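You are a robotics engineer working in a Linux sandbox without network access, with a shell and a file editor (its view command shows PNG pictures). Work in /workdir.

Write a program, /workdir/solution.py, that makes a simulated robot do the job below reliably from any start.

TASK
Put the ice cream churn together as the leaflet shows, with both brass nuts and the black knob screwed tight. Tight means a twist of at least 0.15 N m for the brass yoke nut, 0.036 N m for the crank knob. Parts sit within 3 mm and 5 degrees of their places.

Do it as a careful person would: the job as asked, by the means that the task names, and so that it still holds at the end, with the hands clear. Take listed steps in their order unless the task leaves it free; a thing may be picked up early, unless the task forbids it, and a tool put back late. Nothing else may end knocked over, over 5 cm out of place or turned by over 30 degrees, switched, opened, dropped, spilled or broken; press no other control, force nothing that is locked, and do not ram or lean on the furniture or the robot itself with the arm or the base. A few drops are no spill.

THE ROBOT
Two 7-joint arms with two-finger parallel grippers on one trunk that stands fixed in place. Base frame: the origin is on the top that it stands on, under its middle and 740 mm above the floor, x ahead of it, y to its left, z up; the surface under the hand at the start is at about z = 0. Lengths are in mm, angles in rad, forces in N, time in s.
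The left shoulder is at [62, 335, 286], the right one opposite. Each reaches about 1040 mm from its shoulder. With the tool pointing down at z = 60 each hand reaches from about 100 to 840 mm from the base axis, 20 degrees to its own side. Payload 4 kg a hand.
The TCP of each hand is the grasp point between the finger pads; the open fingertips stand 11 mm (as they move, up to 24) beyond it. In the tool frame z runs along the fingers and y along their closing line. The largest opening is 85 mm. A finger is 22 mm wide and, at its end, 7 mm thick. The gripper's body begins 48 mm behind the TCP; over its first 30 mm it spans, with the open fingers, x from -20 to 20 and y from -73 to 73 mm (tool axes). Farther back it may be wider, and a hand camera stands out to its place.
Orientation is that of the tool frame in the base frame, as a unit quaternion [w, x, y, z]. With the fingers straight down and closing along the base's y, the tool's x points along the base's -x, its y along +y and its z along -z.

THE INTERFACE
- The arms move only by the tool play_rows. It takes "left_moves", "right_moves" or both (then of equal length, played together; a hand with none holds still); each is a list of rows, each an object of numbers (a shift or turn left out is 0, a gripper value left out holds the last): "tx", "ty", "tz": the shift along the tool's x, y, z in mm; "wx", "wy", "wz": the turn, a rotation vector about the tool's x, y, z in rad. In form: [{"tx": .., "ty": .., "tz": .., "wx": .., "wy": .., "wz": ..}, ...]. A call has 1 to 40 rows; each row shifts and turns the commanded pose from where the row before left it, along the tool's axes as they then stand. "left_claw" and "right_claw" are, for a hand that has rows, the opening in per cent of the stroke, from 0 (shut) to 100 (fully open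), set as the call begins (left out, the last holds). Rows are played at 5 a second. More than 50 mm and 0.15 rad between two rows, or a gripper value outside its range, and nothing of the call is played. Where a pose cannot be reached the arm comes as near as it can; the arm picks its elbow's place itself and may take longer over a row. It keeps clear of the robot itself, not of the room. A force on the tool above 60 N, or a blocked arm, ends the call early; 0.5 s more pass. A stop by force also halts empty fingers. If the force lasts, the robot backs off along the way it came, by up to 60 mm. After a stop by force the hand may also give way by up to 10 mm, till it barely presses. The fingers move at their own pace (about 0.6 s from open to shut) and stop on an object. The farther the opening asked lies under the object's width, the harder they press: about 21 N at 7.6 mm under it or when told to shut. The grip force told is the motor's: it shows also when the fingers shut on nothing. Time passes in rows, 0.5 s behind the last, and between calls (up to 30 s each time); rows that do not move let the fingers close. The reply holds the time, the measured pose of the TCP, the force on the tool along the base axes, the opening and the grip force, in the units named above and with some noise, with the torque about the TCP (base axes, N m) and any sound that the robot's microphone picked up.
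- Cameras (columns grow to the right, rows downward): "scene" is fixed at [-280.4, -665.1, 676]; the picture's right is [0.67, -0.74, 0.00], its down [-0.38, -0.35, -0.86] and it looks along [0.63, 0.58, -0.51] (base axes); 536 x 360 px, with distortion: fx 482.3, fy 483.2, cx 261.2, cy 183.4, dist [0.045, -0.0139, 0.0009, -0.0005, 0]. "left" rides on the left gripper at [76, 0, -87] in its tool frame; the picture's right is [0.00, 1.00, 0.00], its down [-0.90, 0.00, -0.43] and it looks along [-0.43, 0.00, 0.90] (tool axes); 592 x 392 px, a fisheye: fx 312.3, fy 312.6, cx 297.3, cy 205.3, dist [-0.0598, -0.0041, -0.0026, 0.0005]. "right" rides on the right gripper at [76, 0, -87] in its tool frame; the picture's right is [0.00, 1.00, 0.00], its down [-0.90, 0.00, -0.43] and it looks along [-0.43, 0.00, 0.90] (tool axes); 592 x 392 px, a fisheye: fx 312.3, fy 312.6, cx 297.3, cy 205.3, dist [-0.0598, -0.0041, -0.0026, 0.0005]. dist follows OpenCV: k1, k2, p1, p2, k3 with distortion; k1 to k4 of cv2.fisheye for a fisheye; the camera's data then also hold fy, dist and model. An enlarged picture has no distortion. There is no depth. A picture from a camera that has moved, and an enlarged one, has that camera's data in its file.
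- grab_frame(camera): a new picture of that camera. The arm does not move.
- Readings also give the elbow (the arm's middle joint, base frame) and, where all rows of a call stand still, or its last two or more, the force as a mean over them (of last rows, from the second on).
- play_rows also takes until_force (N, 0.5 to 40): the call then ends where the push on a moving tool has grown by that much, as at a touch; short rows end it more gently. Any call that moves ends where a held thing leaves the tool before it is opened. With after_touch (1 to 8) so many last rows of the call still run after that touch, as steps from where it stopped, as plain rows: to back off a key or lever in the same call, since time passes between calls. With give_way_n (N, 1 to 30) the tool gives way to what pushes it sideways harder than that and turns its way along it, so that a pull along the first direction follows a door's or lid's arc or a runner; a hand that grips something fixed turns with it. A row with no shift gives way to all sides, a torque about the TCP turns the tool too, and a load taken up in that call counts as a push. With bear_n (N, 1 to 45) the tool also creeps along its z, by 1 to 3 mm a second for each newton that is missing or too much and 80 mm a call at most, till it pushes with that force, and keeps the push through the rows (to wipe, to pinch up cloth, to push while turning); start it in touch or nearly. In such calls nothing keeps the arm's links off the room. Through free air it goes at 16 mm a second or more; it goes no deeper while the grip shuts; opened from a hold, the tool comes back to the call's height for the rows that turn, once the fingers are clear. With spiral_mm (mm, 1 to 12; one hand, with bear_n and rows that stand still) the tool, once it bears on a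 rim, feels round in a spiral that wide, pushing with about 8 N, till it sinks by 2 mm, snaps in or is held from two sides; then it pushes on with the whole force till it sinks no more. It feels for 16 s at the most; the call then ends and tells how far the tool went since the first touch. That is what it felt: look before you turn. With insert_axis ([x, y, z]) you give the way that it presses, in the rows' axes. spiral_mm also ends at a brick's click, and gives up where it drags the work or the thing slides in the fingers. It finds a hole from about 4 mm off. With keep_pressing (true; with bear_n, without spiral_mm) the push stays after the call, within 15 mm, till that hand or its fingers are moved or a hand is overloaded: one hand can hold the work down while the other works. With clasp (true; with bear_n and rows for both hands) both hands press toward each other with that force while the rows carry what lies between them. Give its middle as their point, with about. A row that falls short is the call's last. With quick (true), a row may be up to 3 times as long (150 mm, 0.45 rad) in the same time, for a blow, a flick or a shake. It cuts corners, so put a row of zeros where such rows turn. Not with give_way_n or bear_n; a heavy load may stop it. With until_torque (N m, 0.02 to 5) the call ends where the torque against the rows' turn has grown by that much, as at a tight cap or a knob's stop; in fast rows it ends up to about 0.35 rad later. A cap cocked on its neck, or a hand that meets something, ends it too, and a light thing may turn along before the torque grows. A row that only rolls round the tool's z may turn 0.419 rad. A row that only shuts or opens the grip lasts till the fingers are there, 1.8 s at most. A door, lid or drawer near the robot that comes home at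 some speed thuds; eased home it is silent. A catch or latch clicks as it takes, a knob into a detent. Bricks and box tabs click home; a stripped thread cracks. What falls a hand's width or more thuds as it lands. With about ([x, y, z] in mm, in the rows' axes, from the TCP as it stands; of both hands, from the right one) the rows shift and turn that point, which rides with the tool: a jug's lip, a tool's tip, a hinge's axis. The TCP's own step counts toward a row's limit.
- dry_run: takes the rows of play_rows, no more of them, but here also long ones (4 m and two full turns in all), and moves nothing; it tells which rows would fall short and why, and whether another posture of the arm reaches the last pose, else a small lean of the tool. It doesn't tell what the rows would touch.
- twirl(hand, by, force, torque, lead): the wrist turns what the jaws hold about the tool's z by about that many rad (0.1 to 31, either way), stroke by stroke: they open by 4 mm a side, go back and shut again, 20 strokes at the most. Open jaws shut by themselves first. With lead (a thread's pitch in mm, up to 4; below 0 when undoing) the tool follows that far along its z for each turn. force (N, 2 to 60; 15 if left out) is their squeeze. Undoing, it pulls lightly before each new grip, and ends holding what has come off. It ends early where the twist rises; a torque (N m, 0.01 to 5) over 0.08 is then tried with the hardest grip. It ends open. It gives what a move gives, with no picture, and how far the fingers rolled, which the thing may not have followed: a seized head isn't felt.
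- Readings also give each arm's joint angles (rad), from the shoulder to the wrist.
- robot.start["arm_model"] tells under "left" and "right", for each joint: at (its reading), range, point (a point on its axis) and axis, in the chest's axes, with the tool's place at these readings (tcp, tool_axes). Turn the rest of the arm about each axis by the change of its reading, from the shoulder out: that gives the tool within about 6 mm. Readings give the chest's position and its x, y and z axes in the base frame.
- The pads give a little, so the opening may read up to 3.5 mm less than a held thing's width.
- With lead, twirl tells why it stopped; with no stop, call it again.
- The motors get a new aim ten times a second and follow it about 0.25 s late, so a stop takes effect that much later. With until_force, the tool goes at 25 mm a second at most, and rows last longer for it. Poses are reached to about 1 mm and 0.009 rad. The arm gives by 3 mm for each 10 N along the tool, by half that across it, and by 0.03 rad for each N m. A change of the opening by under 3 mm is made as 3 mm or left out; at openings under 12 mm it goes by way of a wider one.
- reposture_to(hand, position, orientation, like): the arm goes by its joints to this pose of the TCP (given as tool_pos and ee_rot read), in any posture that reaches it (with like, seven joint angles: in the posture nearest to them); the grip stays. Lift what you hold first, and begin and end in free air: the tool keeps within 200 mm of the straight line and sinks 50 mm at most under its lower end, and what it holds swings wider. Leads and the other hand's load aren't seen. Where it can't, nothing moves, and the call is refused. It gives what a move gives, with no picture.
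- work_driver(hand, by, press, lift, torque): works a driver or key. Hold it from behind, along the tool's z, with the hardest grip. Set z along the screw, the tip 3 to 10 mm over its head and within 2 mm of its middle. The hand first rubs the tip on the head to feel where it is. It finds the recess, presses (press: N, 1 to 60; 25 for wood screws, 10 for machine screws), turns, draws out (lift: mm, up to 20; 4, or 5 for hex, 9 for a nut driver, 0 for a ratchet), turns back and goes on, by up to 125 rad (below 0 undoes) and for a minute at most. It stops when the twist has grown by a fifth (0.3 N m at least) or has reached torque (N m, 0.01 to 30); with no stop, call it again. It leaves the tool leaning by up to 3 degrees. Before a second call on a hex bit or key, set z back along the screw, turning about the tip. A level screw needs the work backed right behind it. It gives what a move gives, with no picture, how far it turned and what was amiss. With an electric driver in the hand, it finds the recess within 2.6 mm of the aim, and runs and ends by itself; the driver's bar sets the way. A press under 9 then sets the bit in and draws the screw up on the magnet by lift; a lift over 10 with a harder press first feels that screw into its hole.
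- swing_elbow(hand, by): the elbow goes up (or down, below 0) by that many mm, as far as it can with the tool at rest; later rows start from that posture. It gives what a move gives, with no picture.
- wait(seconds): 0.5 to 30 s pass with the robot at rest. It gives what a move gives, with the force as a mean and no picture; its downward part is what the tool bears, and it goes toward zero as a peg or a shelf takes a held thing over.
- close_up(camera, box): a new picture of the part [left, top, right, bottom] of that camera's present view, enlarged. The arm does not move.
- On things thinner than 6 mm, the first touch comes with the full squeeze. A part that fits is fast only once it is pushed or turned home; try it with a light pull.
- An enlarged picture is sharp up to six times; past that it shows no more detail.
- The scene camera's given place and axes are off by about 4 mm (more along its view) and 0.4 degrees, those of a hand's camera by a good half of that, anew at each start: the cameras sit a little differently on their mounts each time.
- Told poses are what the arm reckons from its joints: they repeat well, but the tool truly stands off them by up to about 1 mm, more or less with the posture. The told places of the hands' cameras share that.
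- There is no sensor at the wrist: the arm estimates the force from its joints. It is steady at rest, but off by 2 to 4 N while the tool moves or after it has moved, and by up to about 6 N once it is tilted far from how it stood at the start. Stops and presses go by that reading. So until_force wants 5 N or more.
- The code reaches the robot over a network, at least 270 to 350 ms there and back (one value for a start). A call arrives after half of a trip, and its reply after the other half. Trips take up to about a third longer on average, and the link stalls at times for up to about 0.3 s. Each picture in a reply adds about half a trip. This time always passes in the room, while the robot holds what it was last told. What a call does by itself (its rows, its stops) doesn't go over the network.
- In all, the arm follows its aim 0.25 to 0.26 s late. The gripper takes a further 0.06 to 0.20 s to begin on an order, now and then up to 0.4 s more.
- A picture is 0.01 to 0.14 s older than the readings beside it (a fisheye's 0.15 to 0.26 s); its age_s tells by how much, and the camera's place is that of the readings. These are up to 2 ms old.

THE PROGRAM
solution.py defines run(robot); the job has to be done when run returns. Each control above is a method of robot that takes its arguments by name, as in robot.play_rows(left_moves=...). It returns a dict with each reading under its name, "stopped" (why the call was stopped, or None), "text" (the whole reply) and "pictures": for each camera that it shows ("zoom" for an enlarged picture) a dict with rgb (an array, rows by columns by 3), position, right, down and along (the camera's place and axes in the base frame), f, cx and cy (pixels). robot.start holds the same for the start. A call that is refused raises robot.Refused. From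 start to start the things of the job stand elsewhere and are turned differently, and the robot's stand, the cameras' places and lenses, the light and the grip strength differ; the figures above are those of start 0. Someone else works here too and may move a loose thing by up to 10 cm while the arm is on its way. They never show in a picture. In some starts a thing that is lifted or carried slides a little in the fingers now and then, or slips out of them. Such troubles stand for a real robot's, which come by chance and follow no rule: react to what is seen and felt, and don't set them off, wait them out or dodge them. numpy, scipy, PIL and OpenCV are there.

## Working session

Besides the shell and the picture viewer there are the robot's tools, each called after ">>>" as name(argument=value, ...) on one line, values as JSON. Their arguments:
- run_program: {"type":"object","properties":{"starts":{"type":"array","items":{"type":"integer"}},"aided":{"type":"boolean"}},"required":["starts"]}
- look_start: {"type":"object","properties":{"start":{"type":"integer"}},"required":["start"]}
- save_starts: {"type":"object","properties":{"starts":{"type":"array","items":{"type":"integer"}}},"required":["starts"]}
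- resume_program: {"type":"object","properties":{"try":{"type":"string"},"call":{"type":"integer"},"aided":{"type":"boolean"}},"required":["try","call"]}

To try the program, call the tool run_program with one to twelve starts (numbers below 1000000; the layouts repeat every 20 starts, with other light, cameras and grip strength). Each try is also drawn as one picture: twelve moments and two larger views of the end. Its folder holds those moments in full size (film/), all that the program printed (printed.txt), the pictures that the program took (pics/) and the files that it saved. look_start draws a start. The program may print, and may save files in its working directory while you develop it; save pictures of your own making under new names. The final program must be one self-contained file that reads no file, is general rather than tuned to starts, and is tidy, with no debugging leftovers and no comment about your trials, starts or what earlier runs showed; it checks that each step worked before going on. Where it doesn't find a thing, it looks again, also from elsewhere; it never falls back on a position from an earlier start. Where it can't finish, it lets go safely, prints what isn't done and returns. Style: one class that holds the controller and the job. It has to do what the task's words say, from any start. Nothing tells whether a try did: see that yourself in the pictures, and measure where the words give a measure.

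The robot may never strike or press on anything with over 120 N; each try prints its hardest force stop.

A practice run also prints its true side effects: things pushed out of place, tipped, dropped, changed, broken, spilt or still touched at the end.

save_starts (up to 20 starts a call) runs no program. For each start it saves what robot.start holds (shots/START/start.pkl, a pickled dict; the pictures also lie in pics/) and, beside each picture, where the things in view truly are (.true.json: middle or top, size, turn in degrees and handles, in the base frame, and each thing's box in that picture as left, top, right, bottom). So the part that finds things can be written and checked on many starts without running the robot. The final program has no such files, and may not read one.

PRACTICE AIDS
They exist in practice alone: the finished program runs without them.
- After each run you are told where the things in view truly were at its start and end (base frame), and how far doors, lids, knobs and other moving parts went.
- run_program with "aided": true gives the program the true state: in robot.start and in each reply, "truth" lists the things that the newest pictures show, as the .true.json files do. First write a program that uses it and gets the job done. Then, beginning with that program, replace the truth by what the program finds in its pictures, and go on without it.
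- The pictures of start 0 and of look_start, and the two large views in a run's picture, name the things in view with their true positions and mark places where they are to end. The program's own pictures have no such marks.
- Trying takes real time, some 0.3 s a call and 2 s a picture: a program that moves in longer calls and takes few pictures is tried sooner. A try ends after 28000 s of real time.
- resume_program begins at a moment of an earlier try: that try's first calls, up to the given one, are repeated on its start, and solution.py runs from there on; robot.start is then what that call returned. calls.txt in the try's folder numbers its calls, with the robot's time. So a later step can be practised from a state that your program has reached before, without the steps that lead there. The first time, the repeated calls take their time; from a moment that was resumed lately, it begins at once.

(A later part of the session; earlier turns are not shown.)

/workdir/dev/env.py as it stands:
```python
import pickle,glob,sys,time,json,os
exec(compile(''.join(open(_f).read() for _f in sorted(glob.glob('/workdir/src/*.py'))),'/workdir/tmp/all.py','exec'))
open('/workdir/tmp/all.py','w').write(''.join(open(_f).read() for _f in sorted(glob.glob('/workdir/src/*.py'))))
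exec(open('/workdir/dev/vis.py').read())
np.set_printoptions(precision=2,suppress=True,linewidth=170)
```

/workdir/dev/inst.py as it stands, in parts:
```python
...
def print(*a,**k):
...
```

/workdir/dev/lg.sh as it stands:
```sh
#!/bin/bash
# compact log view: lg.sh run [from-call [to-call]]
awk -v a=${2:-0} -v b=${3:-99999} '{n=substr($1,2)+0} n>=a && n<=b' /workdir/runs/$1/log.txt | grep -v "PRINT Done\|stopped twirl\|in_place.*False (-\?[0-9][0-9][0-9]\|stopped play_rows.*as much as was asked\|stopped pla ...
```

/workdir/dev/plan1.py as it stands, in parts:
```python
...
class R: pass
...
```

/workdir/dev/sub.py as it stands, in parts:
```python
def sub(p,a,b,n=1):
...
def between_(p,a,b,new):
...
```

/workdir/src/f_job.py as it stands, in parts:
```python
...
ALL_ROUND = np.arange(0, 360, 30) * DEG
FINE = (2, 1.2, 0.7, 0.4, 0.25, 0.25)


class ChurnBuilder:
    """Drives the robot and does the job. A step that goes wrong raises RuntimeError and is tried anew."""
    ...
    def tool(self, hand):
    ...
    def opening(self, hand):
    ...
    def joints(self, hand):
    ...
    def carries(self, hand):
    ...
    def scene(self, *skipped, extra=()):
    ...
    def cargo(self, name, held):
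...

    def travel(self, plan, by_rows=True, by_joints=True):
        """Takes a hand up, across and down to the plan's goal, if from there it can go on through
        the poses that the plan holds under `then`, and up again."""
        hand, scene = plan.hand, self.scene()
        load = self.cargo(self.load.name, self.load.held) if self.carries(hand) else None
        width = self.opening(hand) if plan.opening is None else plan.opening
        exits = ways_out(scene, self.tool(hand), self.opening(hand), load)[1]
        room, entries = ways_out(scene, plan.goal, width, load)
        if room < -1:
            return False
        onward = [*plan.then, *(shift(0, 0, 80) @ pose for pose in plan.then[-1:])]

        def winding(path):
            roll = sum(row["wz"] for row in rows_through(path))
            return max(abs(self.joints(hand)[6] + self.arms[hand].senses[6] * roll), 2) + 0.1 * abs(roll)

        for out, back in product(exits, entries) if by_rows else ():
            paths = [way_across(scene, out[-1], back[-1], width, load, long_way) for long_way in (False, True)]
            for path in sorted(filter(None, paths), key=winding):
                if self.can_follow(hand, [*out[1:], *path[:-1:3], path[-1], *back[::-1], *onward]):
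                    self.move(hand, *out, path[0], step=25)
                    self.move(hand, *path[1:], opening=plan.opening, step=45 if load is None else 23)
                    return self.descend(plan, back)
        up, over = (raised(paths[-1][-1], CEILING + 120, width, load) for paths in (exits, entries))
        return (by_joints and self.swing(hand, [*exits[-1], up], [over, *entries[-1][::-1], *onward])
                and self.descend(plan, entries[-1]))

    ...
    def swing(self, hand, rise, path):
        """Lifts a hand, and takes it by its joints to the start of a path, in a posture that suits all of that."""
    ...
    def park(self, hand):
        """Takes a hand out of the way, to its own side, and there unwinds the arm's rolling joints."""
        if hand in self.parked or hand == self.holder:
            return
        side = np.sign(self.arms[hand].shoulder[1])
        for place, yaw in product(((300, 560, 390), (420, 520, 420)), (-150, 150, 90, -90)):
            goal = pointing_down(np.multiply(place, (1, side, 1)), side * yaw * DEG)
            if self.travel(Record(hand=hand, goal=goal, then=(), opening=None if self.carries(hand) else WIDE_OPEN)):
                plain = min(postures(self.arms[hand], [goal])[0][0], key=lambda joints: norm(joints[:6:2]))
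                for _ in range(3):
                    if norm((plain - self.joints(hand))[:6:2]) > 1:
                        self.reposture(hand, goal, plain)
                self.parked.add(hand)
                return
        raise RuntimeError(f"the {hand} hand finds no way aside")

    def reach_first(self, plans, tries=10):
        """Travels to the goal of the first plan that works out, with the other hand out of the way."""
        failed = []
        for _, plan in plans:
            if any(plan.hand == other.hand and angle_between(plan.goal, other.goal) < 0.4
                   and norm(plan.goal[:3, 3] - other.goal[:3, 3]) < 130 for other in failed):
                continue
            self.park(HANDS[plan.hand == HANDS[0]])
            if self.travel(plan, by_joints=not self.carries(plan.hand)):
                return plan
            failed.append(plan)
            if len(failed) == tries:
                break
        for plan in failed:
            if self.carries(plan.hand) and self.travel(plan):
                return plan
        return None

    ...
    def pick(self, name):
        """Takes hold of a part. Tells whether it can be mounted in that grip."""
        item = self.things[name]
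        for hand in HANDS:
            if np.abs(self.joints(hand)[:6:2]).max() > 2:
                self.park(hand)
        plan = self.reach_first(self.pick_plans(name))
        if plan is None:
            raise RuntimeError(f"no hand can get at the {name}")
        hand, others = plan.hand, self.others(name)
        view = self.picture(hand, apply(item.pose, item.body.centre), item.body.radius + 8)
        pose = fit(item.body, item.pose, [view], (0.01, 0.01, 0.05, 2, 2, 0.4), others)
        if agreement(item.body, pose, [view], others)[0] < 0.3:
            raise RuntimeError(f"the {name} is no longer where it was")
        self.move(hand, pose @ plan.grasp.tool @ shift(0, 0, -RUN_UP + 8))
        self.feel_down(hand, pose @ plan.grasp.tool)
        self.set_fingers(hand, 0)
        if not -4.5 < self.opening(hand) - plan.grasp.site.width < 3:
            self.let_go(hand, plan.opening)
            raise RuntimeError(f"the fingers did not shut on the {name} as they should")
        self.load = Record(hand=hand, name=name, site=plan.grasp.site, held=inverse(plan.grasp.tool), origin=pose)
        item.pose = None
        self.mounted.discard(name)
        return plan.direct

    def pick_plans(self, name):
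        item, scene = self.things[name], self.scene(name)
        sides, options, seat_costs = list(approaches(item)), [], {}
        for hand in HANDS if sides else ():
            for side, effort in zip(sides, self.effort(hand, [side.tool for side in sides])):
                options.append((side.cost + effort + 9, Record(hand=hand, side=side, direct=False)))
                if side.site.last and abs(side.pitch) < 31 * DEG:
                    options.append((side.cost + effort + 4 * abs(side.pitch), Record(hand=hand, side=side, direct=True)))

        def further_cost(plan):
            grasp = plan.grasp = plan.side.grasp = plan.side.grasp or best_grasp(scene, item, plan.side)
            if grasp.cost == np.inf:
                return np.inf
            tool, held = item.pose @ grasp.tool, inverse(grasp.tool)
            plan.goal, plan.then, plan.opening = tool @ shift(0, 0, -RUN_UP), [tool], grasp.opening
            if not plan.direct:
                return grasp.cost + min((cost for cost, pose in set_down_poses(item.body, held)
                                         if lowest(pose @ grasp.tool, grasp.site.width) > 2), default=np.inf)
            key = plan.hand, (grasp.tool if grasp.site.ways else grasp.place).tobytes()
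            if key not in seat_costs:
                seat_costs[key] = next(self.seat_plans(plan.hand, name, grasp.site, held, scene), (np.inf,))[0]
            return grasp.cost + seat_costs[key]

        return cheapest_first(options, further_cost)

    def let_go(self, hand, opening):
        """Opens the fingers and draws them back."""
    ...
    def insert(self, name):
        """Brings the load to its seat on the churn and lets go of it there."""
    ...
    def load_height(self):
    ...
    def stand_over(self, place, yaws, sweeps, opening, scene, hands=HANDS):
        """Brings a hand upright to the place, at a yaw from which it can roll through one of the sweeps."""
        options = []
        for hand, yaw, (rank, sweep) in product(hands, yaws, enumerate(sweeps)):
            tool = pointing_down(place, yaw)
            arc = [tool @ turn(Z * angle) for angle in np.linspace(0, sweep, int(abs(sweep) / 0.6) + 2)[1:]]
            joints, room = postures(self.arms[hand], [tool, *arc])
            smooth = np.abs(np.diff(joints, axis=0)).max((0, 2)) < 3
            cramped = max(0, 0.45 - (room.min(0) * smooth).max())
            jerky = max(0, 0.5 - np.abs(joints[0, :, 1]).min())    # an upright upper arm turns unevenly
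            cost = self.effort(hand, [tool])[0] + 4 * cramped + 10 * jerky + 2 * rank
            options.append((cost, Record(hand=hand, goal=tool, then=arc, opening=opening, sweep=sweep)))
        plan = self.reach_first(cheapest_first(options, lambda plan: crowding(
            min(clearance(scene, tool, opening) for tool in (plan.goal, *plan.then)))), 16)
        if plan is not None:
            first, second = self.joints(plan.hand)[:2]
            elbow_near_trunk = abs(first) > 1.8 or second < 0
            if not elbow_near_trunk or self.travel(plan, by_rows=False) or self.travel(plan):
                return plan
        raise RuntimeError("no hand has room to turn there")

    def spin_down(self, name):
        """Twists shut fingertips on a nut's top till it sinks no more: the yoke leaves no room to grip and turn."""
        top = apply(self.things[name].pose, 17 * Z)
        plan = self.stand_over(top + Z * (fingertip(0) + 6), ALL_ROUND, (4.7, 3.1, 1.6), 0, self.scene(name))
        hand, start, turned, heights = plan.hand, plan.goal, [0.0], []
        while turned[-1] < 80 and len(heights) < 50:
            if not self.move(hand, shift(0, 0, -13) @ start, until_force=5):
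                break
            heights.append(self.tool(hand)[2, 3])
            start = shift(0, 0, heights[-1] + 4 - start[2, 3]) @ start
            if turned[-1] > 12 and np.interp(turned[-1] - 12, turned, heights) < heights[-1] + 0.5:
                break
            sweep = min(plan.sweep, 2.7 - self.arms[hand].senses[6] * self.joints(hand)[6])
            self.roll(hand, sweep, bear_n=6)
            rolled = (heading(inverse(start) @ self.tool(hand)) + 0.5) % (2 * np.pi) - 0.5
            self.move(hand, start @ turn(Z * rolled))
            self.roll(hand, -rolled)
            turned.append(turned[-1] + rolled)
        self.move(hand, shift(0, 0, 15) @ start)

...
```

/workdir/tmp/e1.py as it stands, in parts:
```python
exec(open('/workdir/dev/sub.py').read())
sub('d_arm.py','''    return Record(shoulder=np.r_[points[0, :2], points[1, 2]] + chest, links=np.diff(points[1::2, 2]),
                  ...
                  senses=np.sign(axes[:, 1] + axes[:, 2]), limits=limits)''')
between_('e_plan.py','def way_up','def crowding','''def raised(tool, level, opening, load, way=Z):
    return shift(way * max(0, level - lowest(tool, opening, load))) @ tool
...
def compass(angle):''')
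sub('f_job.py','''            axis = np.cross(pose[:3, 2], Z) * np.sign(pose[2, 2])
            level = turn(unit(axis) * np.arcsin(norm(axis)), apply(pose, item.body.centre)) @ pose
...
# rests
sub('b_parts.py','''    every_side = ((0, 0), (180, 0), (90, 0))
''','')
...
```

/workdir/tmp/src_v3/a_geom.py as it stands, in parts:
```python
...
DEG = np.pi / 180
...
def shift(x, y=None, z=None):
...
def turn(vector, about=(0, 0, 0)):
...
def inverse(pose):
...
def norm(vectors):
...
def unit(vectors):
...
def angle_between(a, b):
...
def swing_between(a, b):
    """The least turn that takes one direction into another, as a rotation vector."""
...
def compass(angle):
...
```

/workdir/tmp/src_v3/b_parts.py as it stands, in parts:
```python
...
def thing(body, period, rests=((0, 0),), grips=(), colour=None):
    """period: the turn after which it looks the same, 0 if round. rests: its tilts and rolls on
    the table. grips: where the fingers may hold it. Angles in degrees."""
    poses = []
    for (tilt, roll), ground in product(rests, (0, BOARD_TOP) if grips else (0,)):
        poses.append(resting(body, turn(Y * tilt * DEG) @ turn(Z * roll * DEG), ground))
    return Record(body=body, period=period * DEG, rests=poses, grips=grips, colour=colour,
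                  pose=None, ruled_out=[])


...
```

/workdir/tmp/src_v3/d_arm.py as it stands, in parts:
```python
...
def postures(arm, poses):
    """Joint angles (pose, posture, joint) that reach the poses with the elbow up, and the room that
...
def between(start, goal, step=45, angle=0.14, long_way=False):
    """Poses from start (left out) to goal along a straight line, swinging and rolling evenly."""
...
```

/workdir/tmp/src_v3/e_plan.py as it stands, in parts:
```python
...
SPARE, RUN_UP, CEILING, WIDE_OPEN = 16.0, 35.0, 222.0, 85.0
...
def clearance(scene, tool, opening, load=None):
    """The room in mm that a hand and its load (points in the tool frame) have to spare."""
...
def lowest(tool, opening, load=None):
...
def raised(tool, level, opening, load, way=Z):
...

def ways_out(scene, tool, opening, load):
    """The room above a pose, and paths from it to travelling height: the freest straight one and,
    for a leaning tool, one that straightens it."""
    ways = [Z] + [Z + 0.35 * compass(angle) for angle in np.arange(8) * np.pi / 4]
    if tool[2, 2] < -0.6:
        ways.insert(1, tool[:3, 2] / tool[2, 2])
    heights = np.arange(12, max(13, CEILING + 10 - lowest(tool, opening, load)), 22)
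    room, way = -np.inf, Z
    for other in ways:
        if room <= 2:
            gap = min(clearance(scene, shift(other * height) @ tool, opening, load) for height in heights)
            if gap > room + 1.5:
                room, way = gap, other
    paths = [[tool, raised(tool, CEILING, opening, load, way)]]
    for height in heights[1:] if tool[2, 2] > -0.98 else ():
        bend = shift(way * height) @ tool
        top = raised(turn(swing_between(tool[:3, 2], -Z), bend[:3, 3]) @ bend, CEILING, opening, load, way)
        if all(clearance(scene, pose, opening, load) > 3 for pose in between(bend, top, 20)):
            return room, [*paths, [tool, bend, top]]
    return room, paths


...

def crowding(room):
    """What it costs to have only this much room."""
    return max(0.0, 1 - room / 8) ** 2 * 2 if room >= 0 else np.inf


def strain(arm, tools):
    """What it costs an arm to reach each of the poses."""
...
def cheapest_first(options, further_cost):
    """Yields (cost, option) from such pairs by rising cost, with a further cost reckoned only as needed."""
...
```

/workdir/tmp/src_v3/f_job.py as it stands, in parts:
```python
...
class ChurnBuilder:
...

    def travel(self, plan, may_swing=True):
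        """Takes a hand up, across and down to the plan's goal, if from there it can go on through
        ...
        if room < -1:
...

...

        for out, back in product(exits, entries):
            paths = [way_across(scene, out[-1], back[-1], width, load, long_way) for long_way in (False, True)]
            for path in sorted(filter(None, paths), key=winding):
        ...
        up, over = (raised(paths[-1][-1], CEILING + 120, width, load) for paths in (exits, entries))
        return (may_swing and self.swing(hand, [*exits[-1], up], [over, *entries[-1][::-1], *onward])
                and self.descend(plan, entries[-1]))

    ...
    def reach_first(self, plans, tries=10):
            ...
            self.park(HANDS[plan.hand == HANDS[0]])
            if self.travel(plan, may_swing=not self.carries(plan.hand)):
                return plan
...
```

```bash
cd /workdir; W=230 dev/lg.sh 039_start26 0 260 | grep -v "search" | cut -c1-230 | head -60
```

```text
[0 0s] STEP 1 set_up ()
[0 0s] set_up
[0 0s]  clear_hands
[6 16s]  survey
[69 93s]  take_stock -> gone ['pail', 'leaflet']
[92 142s]  reposture left [ 1.1 -0.5  1.3  1.6  0.5  1.7 -0.3] like [-0.8  0.  -0.   1.5  0.   1.5  0.2]
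[93 148s]  reposture -> True [-0.6  0.   0.2  1.6 -0.   1.5  0.3]
[101 162s]  wound right [-1.7 -0.7 -2.   1.3 -0.6  1.5 -1.2]
[106 169s]  wound right [-1.8 -0.6 -2.4  1.3 -0.4  1.4  0.2]
[111 176s]  wound right [-1.9 -0.5 -2.6  1.4 -0.3  1.4  1.7]
[113 177s]  take_stock -> gone ['leaflet', 'basket', 'first board', 'second board', 'yoke', 'can', 'dasher', 'cover', 'crank', 'knob', 'first nut', 'second nut']
[113 177s] STEP 2 mount ('can',)
[113 177s] locate can
[116 214s]  reposture right [-2.8 -0.3 -1.6  1.5 -0.3  1.6  0.6] like [-0.8  0.  -0.   1.5 -0.   1.5  0.2]
[117 221s]  reposture -> True [-0.9  0.  -0.1  1.6  0.   1.5  0.2]
[135 247s]  measure -> can (493.1,325.2,29.8 l90.4 h-83) 0.64 err[ 0.3 -0.6  1.4] t90 y-80.0
[140 254s]  contrast 0.071
[140 254s] pick can
[141 254s]  dry left (row 8: joint 6 at its end; short by 27.0 mm and 0.227 rad; another posture of the arm reaches the last pose)
[142 254s]  dry left (row 6: joint 6, 7 at its end; short by 18.0 mm and 0.175 rad; another posture of the arm reaches the last pose)
[146 271s]  reach left (608.5,345.1,66.6 l149.6 h10) pitch 60 direct False open 74 w 58 [-0.1  1.3 -0.1  0.6 -0.   1.8 -0.1]
[151 278s] pick -> False w 56.8 ag 0.83
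[151 278s] set_down
[152 278s]  dry left (row 1: joint 6 at its end; short by 177.0 mm and 0.0 rad; another posture of the arm reaches the last pose)
[153 278s]  dry left (row 1: joint 6 at its end; short by 177.0 mm and 0.0 rad; another posture of the arm reaches the last pose)
[154 278s]  dry left (row 1: joint 6 at its end; short by 177.0 mm and 0.0 rad; another posture of the arm reaches the last pose)
[155 278s]  dry left (row 1: joint 6 at its end; short by 177.0 mm and 0.0 rad; another posture of the arm reaches the last pose)
[156 278s]  dry left (row 2: joint 4, 6 at its end; short by 78.0 mm and 0.14 rad; another posture of the arm reaches the last pose)
[157 278s]  dry left (row 2: joint 4, 6 at its end; short by 78.0 mm and 0.14 rad; another posture of the arm reaches the last pose)
[158 278s]  dry left (row 2: joint 4, 6 at its end; short by 78.0 mm and 0.14 rad; another posture of the arm reaches the last pose)
[159 278s]  dry left (row 2: joint 4, 6 at its end; short by 78.0 mm and 0.14 rad; another posture of the arm reaches the last pose)
[160 278s]  dry left (row 1: joint 6 at its end; short by 177.0 mm and 0.0 rad; another posture of the arm reaches the last pose)
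[161 278s]  dry left (row 1: joint 6 at its end; short by 177.0 mm and 0.0 rad; another posture of the arm reaches the last pose)
[162 278s]  dry left (row 1: joint 6 at its end; short by 177.0 mm and 0.0 rad; another posture of the arm reaches the last pose)
[163 278s]  dry left (row 1: joint 6 at its end; short by 177.0 mm and 0.0 rad; another posture of the arm reaches the last pose)
[164 278s]  dry left (row 2: joint 4, 6 at its end; short by 78.0 mm and 0.14 rad; another posture of the arm reaches the last pose)
[165 278s]  dry left (row 2: joint 4, 6 at its end; short by 78.0 mm and 0.14 rad; another posture of the arm reaches the last pose)
[166 278s]  dry left (row 2: joint 4, 6 at its end; short by 78.0 mm and 0.14 rad; another posture of the arm reaches the last pose)
[167 278s]  dry left (row 2: joint 4, 6 at its end; short by 78.0 mm and 0.14 rad; another posture of the arm reaches the last pose)
[168 278s]  dry left (row 1: joint 6 at its end; short by 177.0 mm and 0.0 rad; another posture of the arm reaches the last pose)
[169 278s]  dry left (row 1: joint 6 at its end; short by 177.0 mm and 0.0 rad; another posture of the arm reaches the last pose)
[170 278s]  dry left (row 1: joint 6 at its end; short by 177.0 mm and 0.0 rad; another posture of the arm reaches the last pose)
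[171 278s]  dry left (row 1: joint 6 at its end; short by 177.0 mm and 0.0 rad; another posture of the arm reaches the last pose)
[172 278s]  dry left (row 2: joint 4, 6 at its end; short by 78.0 mm and 0.14 rad; another posture of the arm reaches the last pose)
[173 278s]  dry left (row 2: joint 4, 6 at its end; short by 78.0 mm and 0.14 rad; another posture of the arm reaches the last pose)
[174 278s]  dry left (row 2: joint 4, 6 at its end; short by 78.0 mm and 0.14 rad; another posture of the arm reaches the last pose)
[175 278s]  dry left (row 2: joint 4, 6 at its end; short by 78.0 mm and 0.14 rad; another posture of the arm reaches the last pose)
[176 278s]  dry left (row 1: joint 6 at its end; short by 177.0 mm and 0.0 rad; another posture of the arm reaches the last pose)
[177 278s]  dry left (row 1: joint 6 at its end; short by 177.0 mm and 0.0 rad; another posture of the arm reaches the last pose)
[178 278s]  dry left (row 1: joint 6 at its end; short by 177.0 mm and 0.0 rad; another posture of the arm reaches the last pose)
[179 278s]  dry left (row 1: joint 6 at its end; short by 177.0 mm and 0.0 rad; another posture of the arm reaches the last pose)
[180 278s]  dry left (row 2: joint 4, 6 at its end; short by 78.0 mm and 0.14 rad; another posture of the arm reaches the last pose)
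[181 278s]  dry left (row 2: joint 4, 6 at its end; short by 78.0 mm and 0.14 rad; another posture of the arm reaches the last pose)
[182 278s]  dry left (row 2: joint 4, 6 at its end; short by 78.0 mm and 0.14 rad; another posture of the arm reaches the last pose)
[183 278s]  dry left (row 2: joint 4, 6 at its end; short by 78.0 mm and 0.14 rad; another posture of the arm reaches the last pose)
[184 278s]  dry left (row 1: joint 6 at its end; short by 177.0 mm and 0.0 rad; another posture of the arm reaches the last pose)
[185 278s]  dry left (row 1: joint 6 at its end; short by 177.0 mm and 0.0 rad; another posture of the arm reaches the last pose)
[186 278s]  dry left (row 1: joint 6 at its end; short by 177.0 mm and 0.0 rad; another posture of the arm reaches the last pose)
[187 278s]  dry left (row 1: joint 6 at its end; short by 177.0 mm and 0.0 rad; another posture of the arm reaches the last pose)
[188 278s]  dry left (row 2: joint 4, 6 at its end; short by 78.0 mm and 0.14 rad; another posture of the arm reaches the last pose)
```

```bash
cd /workdir; cat > tmp/ed.py <<'EOF'
exec(open('/workdir/dev/sub.py').read())
F='f_job.py'; E='e_plan.py'
between_(E,'def ways_out(','def crowding(','''def ways_up(scene, tool, opening, load, way, heights):
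    """Paths from a pose to travelling height: straight and, for a leaning tool, straightening it."""
    yield [tool, raised(tool, CEILING, opening, load, way)]
    for height in heights[1:] if tool[2, 2] > -0.98 else ():
        bend = shift(way * height) @ tool
        top = raised(turn(swing_between(tool[:3, 2], -Z), bend[:3, 3]) @ bend, CEILING, opening, load, way)
        if all(clearance(scene, pose, opening, load) > 3 for pose in between(bend, top, 20)):
            yield [tool, bend, top]
            return


def ways_out(scene, arm, tool, opening, load):
    """The room above a pose in the freest direction that the arm can follow, and the paths that way."""
    ways = [Z] + [Z + 0.35 * compass(angle) for angle in np.arange(8) * np.pi / 4]
    if tool[2, 2] < -0.6:
        ways.insert(1, tool[:3, 2] / tool[2, 2])
    heights = np.arange(12, max(13, CEILING + 10 - lowest(tool, opening, load)), 22)
    room, best = -np.inf, []
    for way in ways:
        gap = min(clearance(scene, shift(way * height) @ tool, opening, load) for height in heights)
        if gap > room + 1.5:
            paths = ways_up(scene, tool, opening, load, way, heights)
            if paths := [path for path in paths if np.isfinite(strain(arm, path[1:])).all()]:
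                room, best = gap, paths
        if room > 2:
            break
    return room, best


def way_across(scene, arm, start, goal, opening, load, long_way):
    """The lowest free path between the tops of two ways out, bowed away from the shoulder; None if there is none."""
    for level in CEILING + np.arange(0, 200, 25):
        up, down = (raised(pose, level, opening, load) for pose in (start, goal))
        path = np.array([up, *between(up, down, long_way=long_way)])
        spokes = path[:, :2, 3] - arm.shoulder[:2]
        least = np.minimum(np.linspace(*norm(spokes[[0, -1]]), len(path)), 450)
        path[:, :2, 3] += unit(spokes) * np.maximum(0, least - norm(spokes))[:, None]
        if all(lowest(pose, opening, load) > CEILING - 5 and clearance(scene, pose, opening, load) > 3
               for pose in path[1:]):
            return list(path)
    return None


''')
sub(F,'''    def travel(self, plan, by_rows=True, by_joints=True):''','''    def travel(self, plan, may_swing=True):''')
sub(F,'''        for out, back in product(exits, entries) if by_rows else ():
''','''        for out, back in product(exits, entries):
''')
sub(F,'''        return (by_joints and self.swing(''','''        return (may_swing and self.swing(''')
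sub(F,'''self.travel(plan, by_joints=not self.carries(plan.hand))''','''self.travel(plan, may_swing=not self.carries(plan.hand))''')
sub(F,'''        hand, scene = plan.hand, self.scene()
        load = self.cargo(self.load.name, self.load.held) if self.carries(hand) else None
        width = self.opening(hand) if plan.opening is None else plan.opening
        exits = ways_out(scene, self.tool(hand), self.opening(hand), load)[1]
        room, entries = ways_out(scene, plan.goal, width, load)
''','''        hand, arm, tool, scene = plan.hand, self.arms[plan.hand], self.tool(plan.hand), self.scene()
        load = self.cargo(self.load.name, self.load.held) if self.carries(hand) else None
        width = self.opening(hand) if plan.opening is None else plan.opening
        exits = ways_out(scene, arm, tool, self.opening(hand), load)[1] or [[tool, raised(tool, CEILING, width, load)]]
        room, entries = ways_out(scene, arm, plan.goal, width, load)
''')
sub(F,'''self.joints(hand)[6] + self.arms[hand].senses[6] * roll''','''self.joints(hand)[6] + arm.senses[6] * roll''')
sub(F,'''            paths = [way_across(scene, out[-1], back[-1], width, load, long_way) for long_way in (False, True)]''',
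'''            paths = [way_across(scene, arm, out[-1], back[-1], width, load, long_way) for long_way in (False, True)]''')
sub(F,'''product(((300, 560, 390), (420, 520, 420)), (-150, 150, 90, -90))''','''product(((480, 540, 400), (320, 560, 390)), (-150, 150, 90, -90))''')
between_(F,'''        plan = self.reach_first(cheapest_first(options, lambda plan: crowding(
            min(clearance(scene, tool, opening) for tool in (plan.goal, *plan.then)))), 16)''','''    def spin_down(''','''        for _ in range(3):
            plan = self.reach_first(cheapest_first(options, lambda plan: crowding(
                min(clearance(scene, tool, opening) for tool in (plan.goal, *plan.then)))), 16)
            if plan is None:
                break
            if norm(np.subtract(self.state[plan.hand + "_elbow"][:2], TRUNK)) > 180:
                return plan
            self.park(plan.hand)    # with its elbow by the trunk, an arm does not turn truly
            options = [(cost + 2 * (option.hand == plan.hand), option) for cost, option in options]
        raise RuntimeError("no hand has room to turn there")

''')
sub(F,'''FINE = (2, 1.2, 0.7, 0.4, 0.25, 0.25)
''','''FINE = (2, 1.2, 0.7, 0.4, 0.25, 0.25)
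TRUNK = (-100, 0)
''')
sub(F,'''            plan.goal, plan.then, plan.opening = tool @ shift(0, 0, -RUN_UP), [tool], grasp.opening
''','''            plan.goal, plan.then, plan.opening = tool @ shift(0, 0, -RUN_UP), [tool], grasp.opening
            if not ways_out(scene, self.arms[plan.hand], tool, grasp.site.width, self.cargo(name, held))[1]:
                return np.inf
''')
sub(F,'''                options.append((side.cost + effort + 9, Record(hand=hand, side=side, direct=False)))
                if side.site.last and abs(side.pitch) < 31 * DEG:
                    options.append((side.cost + effort + 4 * abs(side.pitch), Record(hand=hand, side=side, direct=True)))
''','''                cost = side.cost + effort + 5 * sum(angle_between(side.tool, tool) < 0.2 for tool in item.dead_ends)
                options.append((cost + 9, Record(hand=hand, side=side, direct=False)))
                if side.site.last and abs(side.pitch) < 31 * DEG:
                    options.append((cost + 4 * abs(side.pitch), Record(hand=hand, side=side, direct=True)))
''')
sub(F,'''        if plan is None:
            raise RuntimeError(f"there is no place to put the {load.name} down")
''','''        if plan is None:
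            if abs(self.load_height() - load.origin[2, 3]) < 4:
                item.dead_ends.append(self.tool(hand))
                self.let_go(hand, opening)
            raise RuntimeError(f"there is no place to put the {load.name} down")
''')
sub('b_parts.py','''pose=None, ruled_out=[])''','''pose=None, ruled_out=[], dead_ends=[])''')
EOF
python3 tmp/ed.py; dev/build.sh dev/inst.py; cat dev/plan1.py; ls runs/039_start26/*.pkl; sed -n 135,153p runs/039_start26/calls.txt; W=200 dev/lg.sh 028_start6 110 260 | grep -v search | head -40
```

```text
2032 solution.py
exec(open('/workdir/dev/env.py').read())
class R: pass
def mk(s):
    r=R(); r.start=pickle.load(open(f'shots/{s}/start.pkl','rb')); b=ChurnBuilder(r)
    for n,p in pickle.load(open(f'tmp/poses{s}.pkl','rb')).items():
        t=b.things[n]
        if t.grips:
            if n in NUTS: p=upright(p[:3,3])
            if n=='can' and lean(p)>1 and p[0,2]<0: p=p@turn(X*np.pi,(0,0,54))
            foot=apply(p,t.body.corners)[:,2].min(); p=shift(0,0,(9 if foot>5.5 else 0)-foot)@p
        t.pose=p
    b.stud_sides={NUTS[0]:1,NUTS[1]:-1}
    return b
if __name__=='__main__':
  for s in sys.argv[1].split(','):
    b=mk(int(s)); out=[]
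    for n in ORDER:
        t0=time.time(); c,p=next(b.pick_plans(n),(np.inf,None)); P=b.things[n].pose
        if p is None: out.append(f'{n} NONE {time.time()-t0:.0f}s')
        else: out.append(f"{n} {c:.1f}{p.hand[0]}"+(f" p{p.side.pitch/DEG:.0f}" if abs(p.side.pitch)>.01 else '')+('' if p.direct else f' STAGE el{np.arcsin(-p.goal[2,2])/DEG:.0f}')+(' narrow' if p.opening-p.grasp.site.width<10 else '')+(f' {time.time()-t0:.0f}s' if time.time()-t0>3 else '')+(f" tip{apply(p.grasp.tool,Z*fingertip(p.grasp.site.width))[2]:.1f}" if s=='0' else ''))
        b.things[n].pose=b.seat(n)[0]; b.mounted.append(n)
        if n in NUTS: b.things[n].pose[2,3]=129.5
    c,p=next(b.holder_plans(b.things['knob'].pose[:3,3]),(np.inf,None))
    print(s,'; '.join(out),'| holder %.1f'%c,p and (p.hand,p.goal[:3,2].round(1),p.goal[2,0].round(1)))
runs/039_start26/ck_0113step_177.00_1943.4.pkl
135 248.2 s close_up
136 248.9 s dry_run
137 251.4 s play_rows
138 252.4 s play_rows
139 253.9 s wait
140 254.4 s close_up
141 255.6 s dry_run
142 256.1 s dry_run
143 256.4 s dry_run
144 261.3 s play_rows
145 262.4 s play_rows
146 271.1 s play_rows
147 272.4 s wait
148 272.9 s close_up
149 274.2 s play_rows
150 276.2 s play_rows
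151 278.3 s play_rows
152 278.8 s dry_run
153 279.2 s dry_run
[112 168s]  wound right [-1.9 -0.5 -2.6  1.3 -0.3  1.4  1.7]
[114 169s]  take_stock -> gone ['leaflet', 'basket', 'first board', 'second board', 'yoke', 'can', 'dasher', 'cover', 'crank', 'knob', 'first nut', 'second nut']
[114 169s] STEP 2 mount ('can',)
[114 169s] locate can
[117 206s]  reposture right [-1.9  0.2 -1.4  1.5  0.2  1.6  0. ] like [-0.8  0.   0.   1.5 -0.   1.6  0.2]
[118 211s]  reposture -> True [-0.9  0.1 -0.1  1.5  0.   1.6  0.2]
[136 234s]  measure -> can (600.6,344.1,29.0 l88.0 h113) 0.57 err[1.4 0.1 2.9] t90 y-80.0
[141 240s]  contrast 0.073
[141 240s] pick can
[142 240s]  dry left (row 4: joint 6 at its end; short by 91.0 mm and 0.227 rad; another posture of the arm reaches the last pose)
[143 240s]  dry left (row 12: joint 6 at its end; short by 21.0 mm and 0.314 rad; another posture of the arm reaches the last pose)
[145 244s]  reposture left [-0.5 -0.2 -0.5  1.9  0.   1.2  2.6] like [-0.1  1.2 -0.3  0.   0.2  2.5  3. ]
[146 244s]   REFUSED reposture_to it found no way there; nothing moved
[146 244s]  reposture -> False [-0.5 -0.2 -0.5  1.9  0.   1.2  2.6]
[147 244s]  dry left (row 7: joint 6 at its end; short by 50.0 mm and 0.384 rad; another posture of the arm reaches the last pose)
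[148 244s]  dry left (row 5: joint 6, 7 at its end; short by 28.0 mm and 0.262 rad; another posture of the arm reaches the last pose)
[149 244s]  reposture left [-0.5 -0.2 -0.5  1.9  0.   1.2  2.6] like [-0.1  1.2 -0.3  0.   0.2  2.5 -0.1]
[150 244s]   REFUSED reposture_to it found no way there; nothing moved
[150 244s]  reposture -> False [-0.5 -0.2 -0.5  1.9  0.   1.2  2.6]
[153 260s]  reach left (587.6,353.3,71.4 l164.9 h10) pitch 90 direct False open 74 w 58 [-0.3  0.8 -0.2  1.5 -0.2  0.9  0.1]
[158 267s] pick -> False w 58.0 ag 0.49
[158 267s] set_down
[162 288s]  reach left (334.9,-433.2,120.2 l90.0 h-53) [ 1.   1.4 -0.7  1.5 -0.2 -1.4  0.7]
[164 290s]  look_in_hand -> change 6.6 score 0.76 first 0.75 (345.8,-442.8,24.0 l2.2 h-30) err[ 0.9 -0.   0.9] t2 y-72.0 w 58.0
[167 295s]  let_go can (340.4,-440.1,1.2 l0.1 h-30) F [5.2, 1.1, 0.8]
[169 298s] locate can
[173 307s]  reposture left [-1.7  0.7 -2.   1.5 -2.4 -1.9  2.5] like [-0.8  0.  -0.   1.5  0.   1.6  0.2]
[174 307s]   REFUSED reposture_to it found no way there; nothing moved
[174 307s]  reposture -> False [-1.7  0.7 -2.   1.5 -2.4 -1.9  2.5]
[192 332s]  measure -> can (338.5,-439.8,0.0 l0.0 h-30) 0.88 err[0.5 0.3 0. ] t0 y-71.0
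[192 332s]  contrast 0.376
[192 332s]  contrast 0.346
[192 332s]  contrast 0.363
[192 332s] in_place -> can False (-38.4,-503.2,0.0 l0.0 h-33)
[192 332s] pick can
[195 340s]  reach right (338.5,-439.7,138.3 l180.0 h-92) pitch 0 direct True open 74 w 58 [-0.5  0.2 -0.1  2.2  0.   0.7 -1.3]
[200 347s] pick -> True w 58.0 ag 0.88
[200 347s] insert can
[204 359s]  reach right (353.7,64.7,267.3 l180.0 h-89) [ 0.6  0.5 -0.6  1.4  0.3  1.3 -2.7]
[211 366s]  sight_seat -> (353.8,64.9,14.0 l0.0 h3) [353.8  64.9  14. ] [('0.84', '(353.8,64.9,-0.0 l0.0 h3)')]
```

```bash
cd /workdir; cat > tmp/p1.py <<'EOF'
exec(open('/workdir/dev/plan1.py').read().split("if __name__")[0])
c=pickle.load(open(glob.glob('runs/039_start26/ck_0113*')[0],'rb'))
r=R(); r.start=c['start0']; b=ChurnBuilder(r)
print(np.array(r.start['arm_model']['left']['range']).T, b.arms['left'])
for n,t in c['things'].items(): b.things[n].pose=t['pose']
can=b.things['can']
if can.pose[0,2]<0: can.pose=can.pose@turn(X*np.pi,54*Z)
for flip in (0,1):
    if flip: can.pose=can.pose@turn(X*np.pi,54*Z)
    print(can.pose[:3,2:].T)
    t0=time.time()
    for k,(cost,p) in zip(range(8),b.pick_plans('can')):
        j,room=postures(b.arms[p.hand],[p.then[0]])
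        room_,paths=ways_out(b.scene('can'),b.arms[p.hand],p.then[0],58,b.cargo('can',inverse(p.grasp.tool)))
        print('%.1f'%cost,p.hand,p.then[0][:3,3],p.then[0][:3,2],'pitch %.0f'%(p.side.pitch/DEG),j[0,room[0].argmax()],'%.2f'%room.max(),[[q[:3,3] for q in pa[1:]] for pa in paths],'%.1f'%(time.time()-t0))
EOF
python3 tmp/p1.py | sed 's/array//g'
```

```text
[[-3.05 -2.2  -3.05  0.03 -3.05 -2.04 -3.05]
 [ 3.05  2.2   3.05  2.53  3.05  2.04  3.05]] namespace(shoulder=([ 59.8, 329.9, 285.7]), links=([420.82, 314.36, 309.5 ]), senses=([-1.,  1.,  1.,  1.,  1.,  1.,  1.]), limits=([2.4 , 2.2 , 2.4 , 2.53, 2.4 , 2.04, 3.05]))
[[  0.98   0.18   0.01]
 [494.12 324.75  28.69]]
10.1 left [591.96 342.25  36.52] [-0.49 -0.09 -0.87] pitch 60 [-0.06  1.22  0.    0.75 -0.06  1.68 -0.11] 0.36 [[([600.37, 350.66,  70.52]), ([657.78, 408.07, 302.47])]] 1.0
10.1 left [591.96 342.25  36.52] [-0.49 -0.09 -0.87] pitch -60 [-0.29  1.32 -0.82  0.75  0.61  1.77  2.72] 0.27 [[([600.37, 350.66,  70.52]), ([657.78, 408.07, 302.47])]] 1.1
10.7 left [571.11 338.52  32.95] [-0.49 -0.09 -0.87] pitch -60 [-0.33  1.28 -0.83  0.9   0.6   1.69  2.66] 0.35 [[([571.11, 350.42,  66.95]), ([571.11, 428.09, 288.87])]] 1.7
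10.9 left [564.85 339.33  36.13] [-0.45 -0.31 -0.84] pitch -60 [-0.52  1.36 -1.09  0.97  0.65  1.67  2.74] 0.32 [[([564.85, 339.33,  70.13]), ([564.85, 339.33, 288.33])]] 1.9
10.9 left [591.62 344.12  36.27] [-0.45 -0.31 -0.84] pitch 60 [-0.25  1.23 -0.28  0.79 -0.01  1.64 -0.02] 0.40 [[([591.62, 344.12,  70.27]), ([591.62, 344.12, 301.93])]] 1.9
11.0 left [591.62 344.12  36.27] [-0.45 -0.31 -0.84] pitch -60 [-0.46  1.39 -1.08  0.79  0.66  1.75  2.8 ] 0.25 [[([591.62, 344.12,  70.27]), ([591.62, 344.12, 301.93])]] 2.1
11.1 left [589.57 343.97  37.08] [-0.21 -0.29 -0.93] pitch -75 [-0.64  1.26 -1.14  1.23  0.75  1.36  2.63] 0.42 [[([589.57, 343.97, 259.44])], [([589.57, 343.97,  71.08]), ([589.57, 343.97, 282.17])]] 2.1
11.1 left [571.11 338.52  32.95] [-0.49 -0.09 -0.87] pitch 60 [-0.05  1.17  0.    0.9  -0.06  1.59 -0.11] 0.45 [[([571.11, 350.42,  66.95]), ([571.11, 428.09, 288.87])]] 2.3
[[ -0.98  -0.18  -0.01]
 [600.43 343.77  29.24]]
10.1 left [529.29 331.04  36.2 ] [ 0.5   0.09 -0.86] pitch 60 [-0.7   1.15 -1.24  2.29  2.02  1.18  1.22] 0.24 [[([529.29, 331.04, 258.56])], [([529.29, 331.04,  70.2 ]), ([529.29, 331.04, 288.87])]] 1.0
10.2 left [529.29 331.04  36.2 ] [ 0.5   0.09 -0.86] pitch -60 [-0.7   1.15 -1.24  2.29  2.02  1.18 -1.93] 0.24 [[([529.29, 331.04, 258.56])], [([529.29, 331.04,  70.2 ]), ([529.29, 331.04, 288.87])]] 1.1
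10.4 left [504.52 326.61  36.91] [ 0.26  0.05 -0.96] pitch 75 [-0.65  0.93 -1.07  2.13  1.51  0.84  1.57] 0.40 [[([504.52, 326.61, 259.28])], [([504.52, 326.61,  70.91]), ([504.52, 326.61, 282.78])]] 1.5
10.6 left [504.52 326.61  36.91] [ 0.26  0.05 -0.96] pitch -75 [-0.65  0.93 -1.07  2.13  1.51  0.84 -1.57] 0.40 [[([504.52, 326.61, 259.28])], [([504.52, 326.61,  70.91]), ([504.52, 326.61, 282.78])]] 1.6
10.8 left [531.3  331.4   37.05] [ 0.26  0.05 -0.96] pitch 75 [-0.72  1.11 -1.28  2.04  1.56  1.09  1.65] 0.49 [[([531.3 , 331.4 , 259.42])], [([531.3 , 331.4 ,  71.05]), ([531.3 , 331.4 , 275.74])]] 1.9
10.9 left [502.52 326.26  36.06] [ 0.5   0.09 -0.86] pitch 60 [-0.68  1.15 -1.25  2.38  2.03  1.23  1.13] 0.15 [[([502.52, 326.26, 258.43])], [([502.52, 326.26,  70.06]), ([502.52, 326.26, 302.47])]] 2.0
11.0 left [544.71 335.73  36.03] [ 0.54 -0.13 -0.83] pitch -60 [-0.92  1.17 -1.22  2.28  2.15  0.85 -1.92] 0.25 [[([544.71, 335.73, 258.4 ])], [([544.71, 335.73,  70.03]), ([544.71, 335.73, 280.33])]] 2.0
11.0 left [504.9  324.53  36.63] [ 0.22  0.29 -0.93] pitch 75 [-0.41  0.96 -1.03  2.05  1.47  1.14  1.51] 0.48 [[([504.9 , 324.53, 259.  ])], [([504.9 , 324.53,  70.63]), ([504.9 , 324.53, 282.44])]] 2.1
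```

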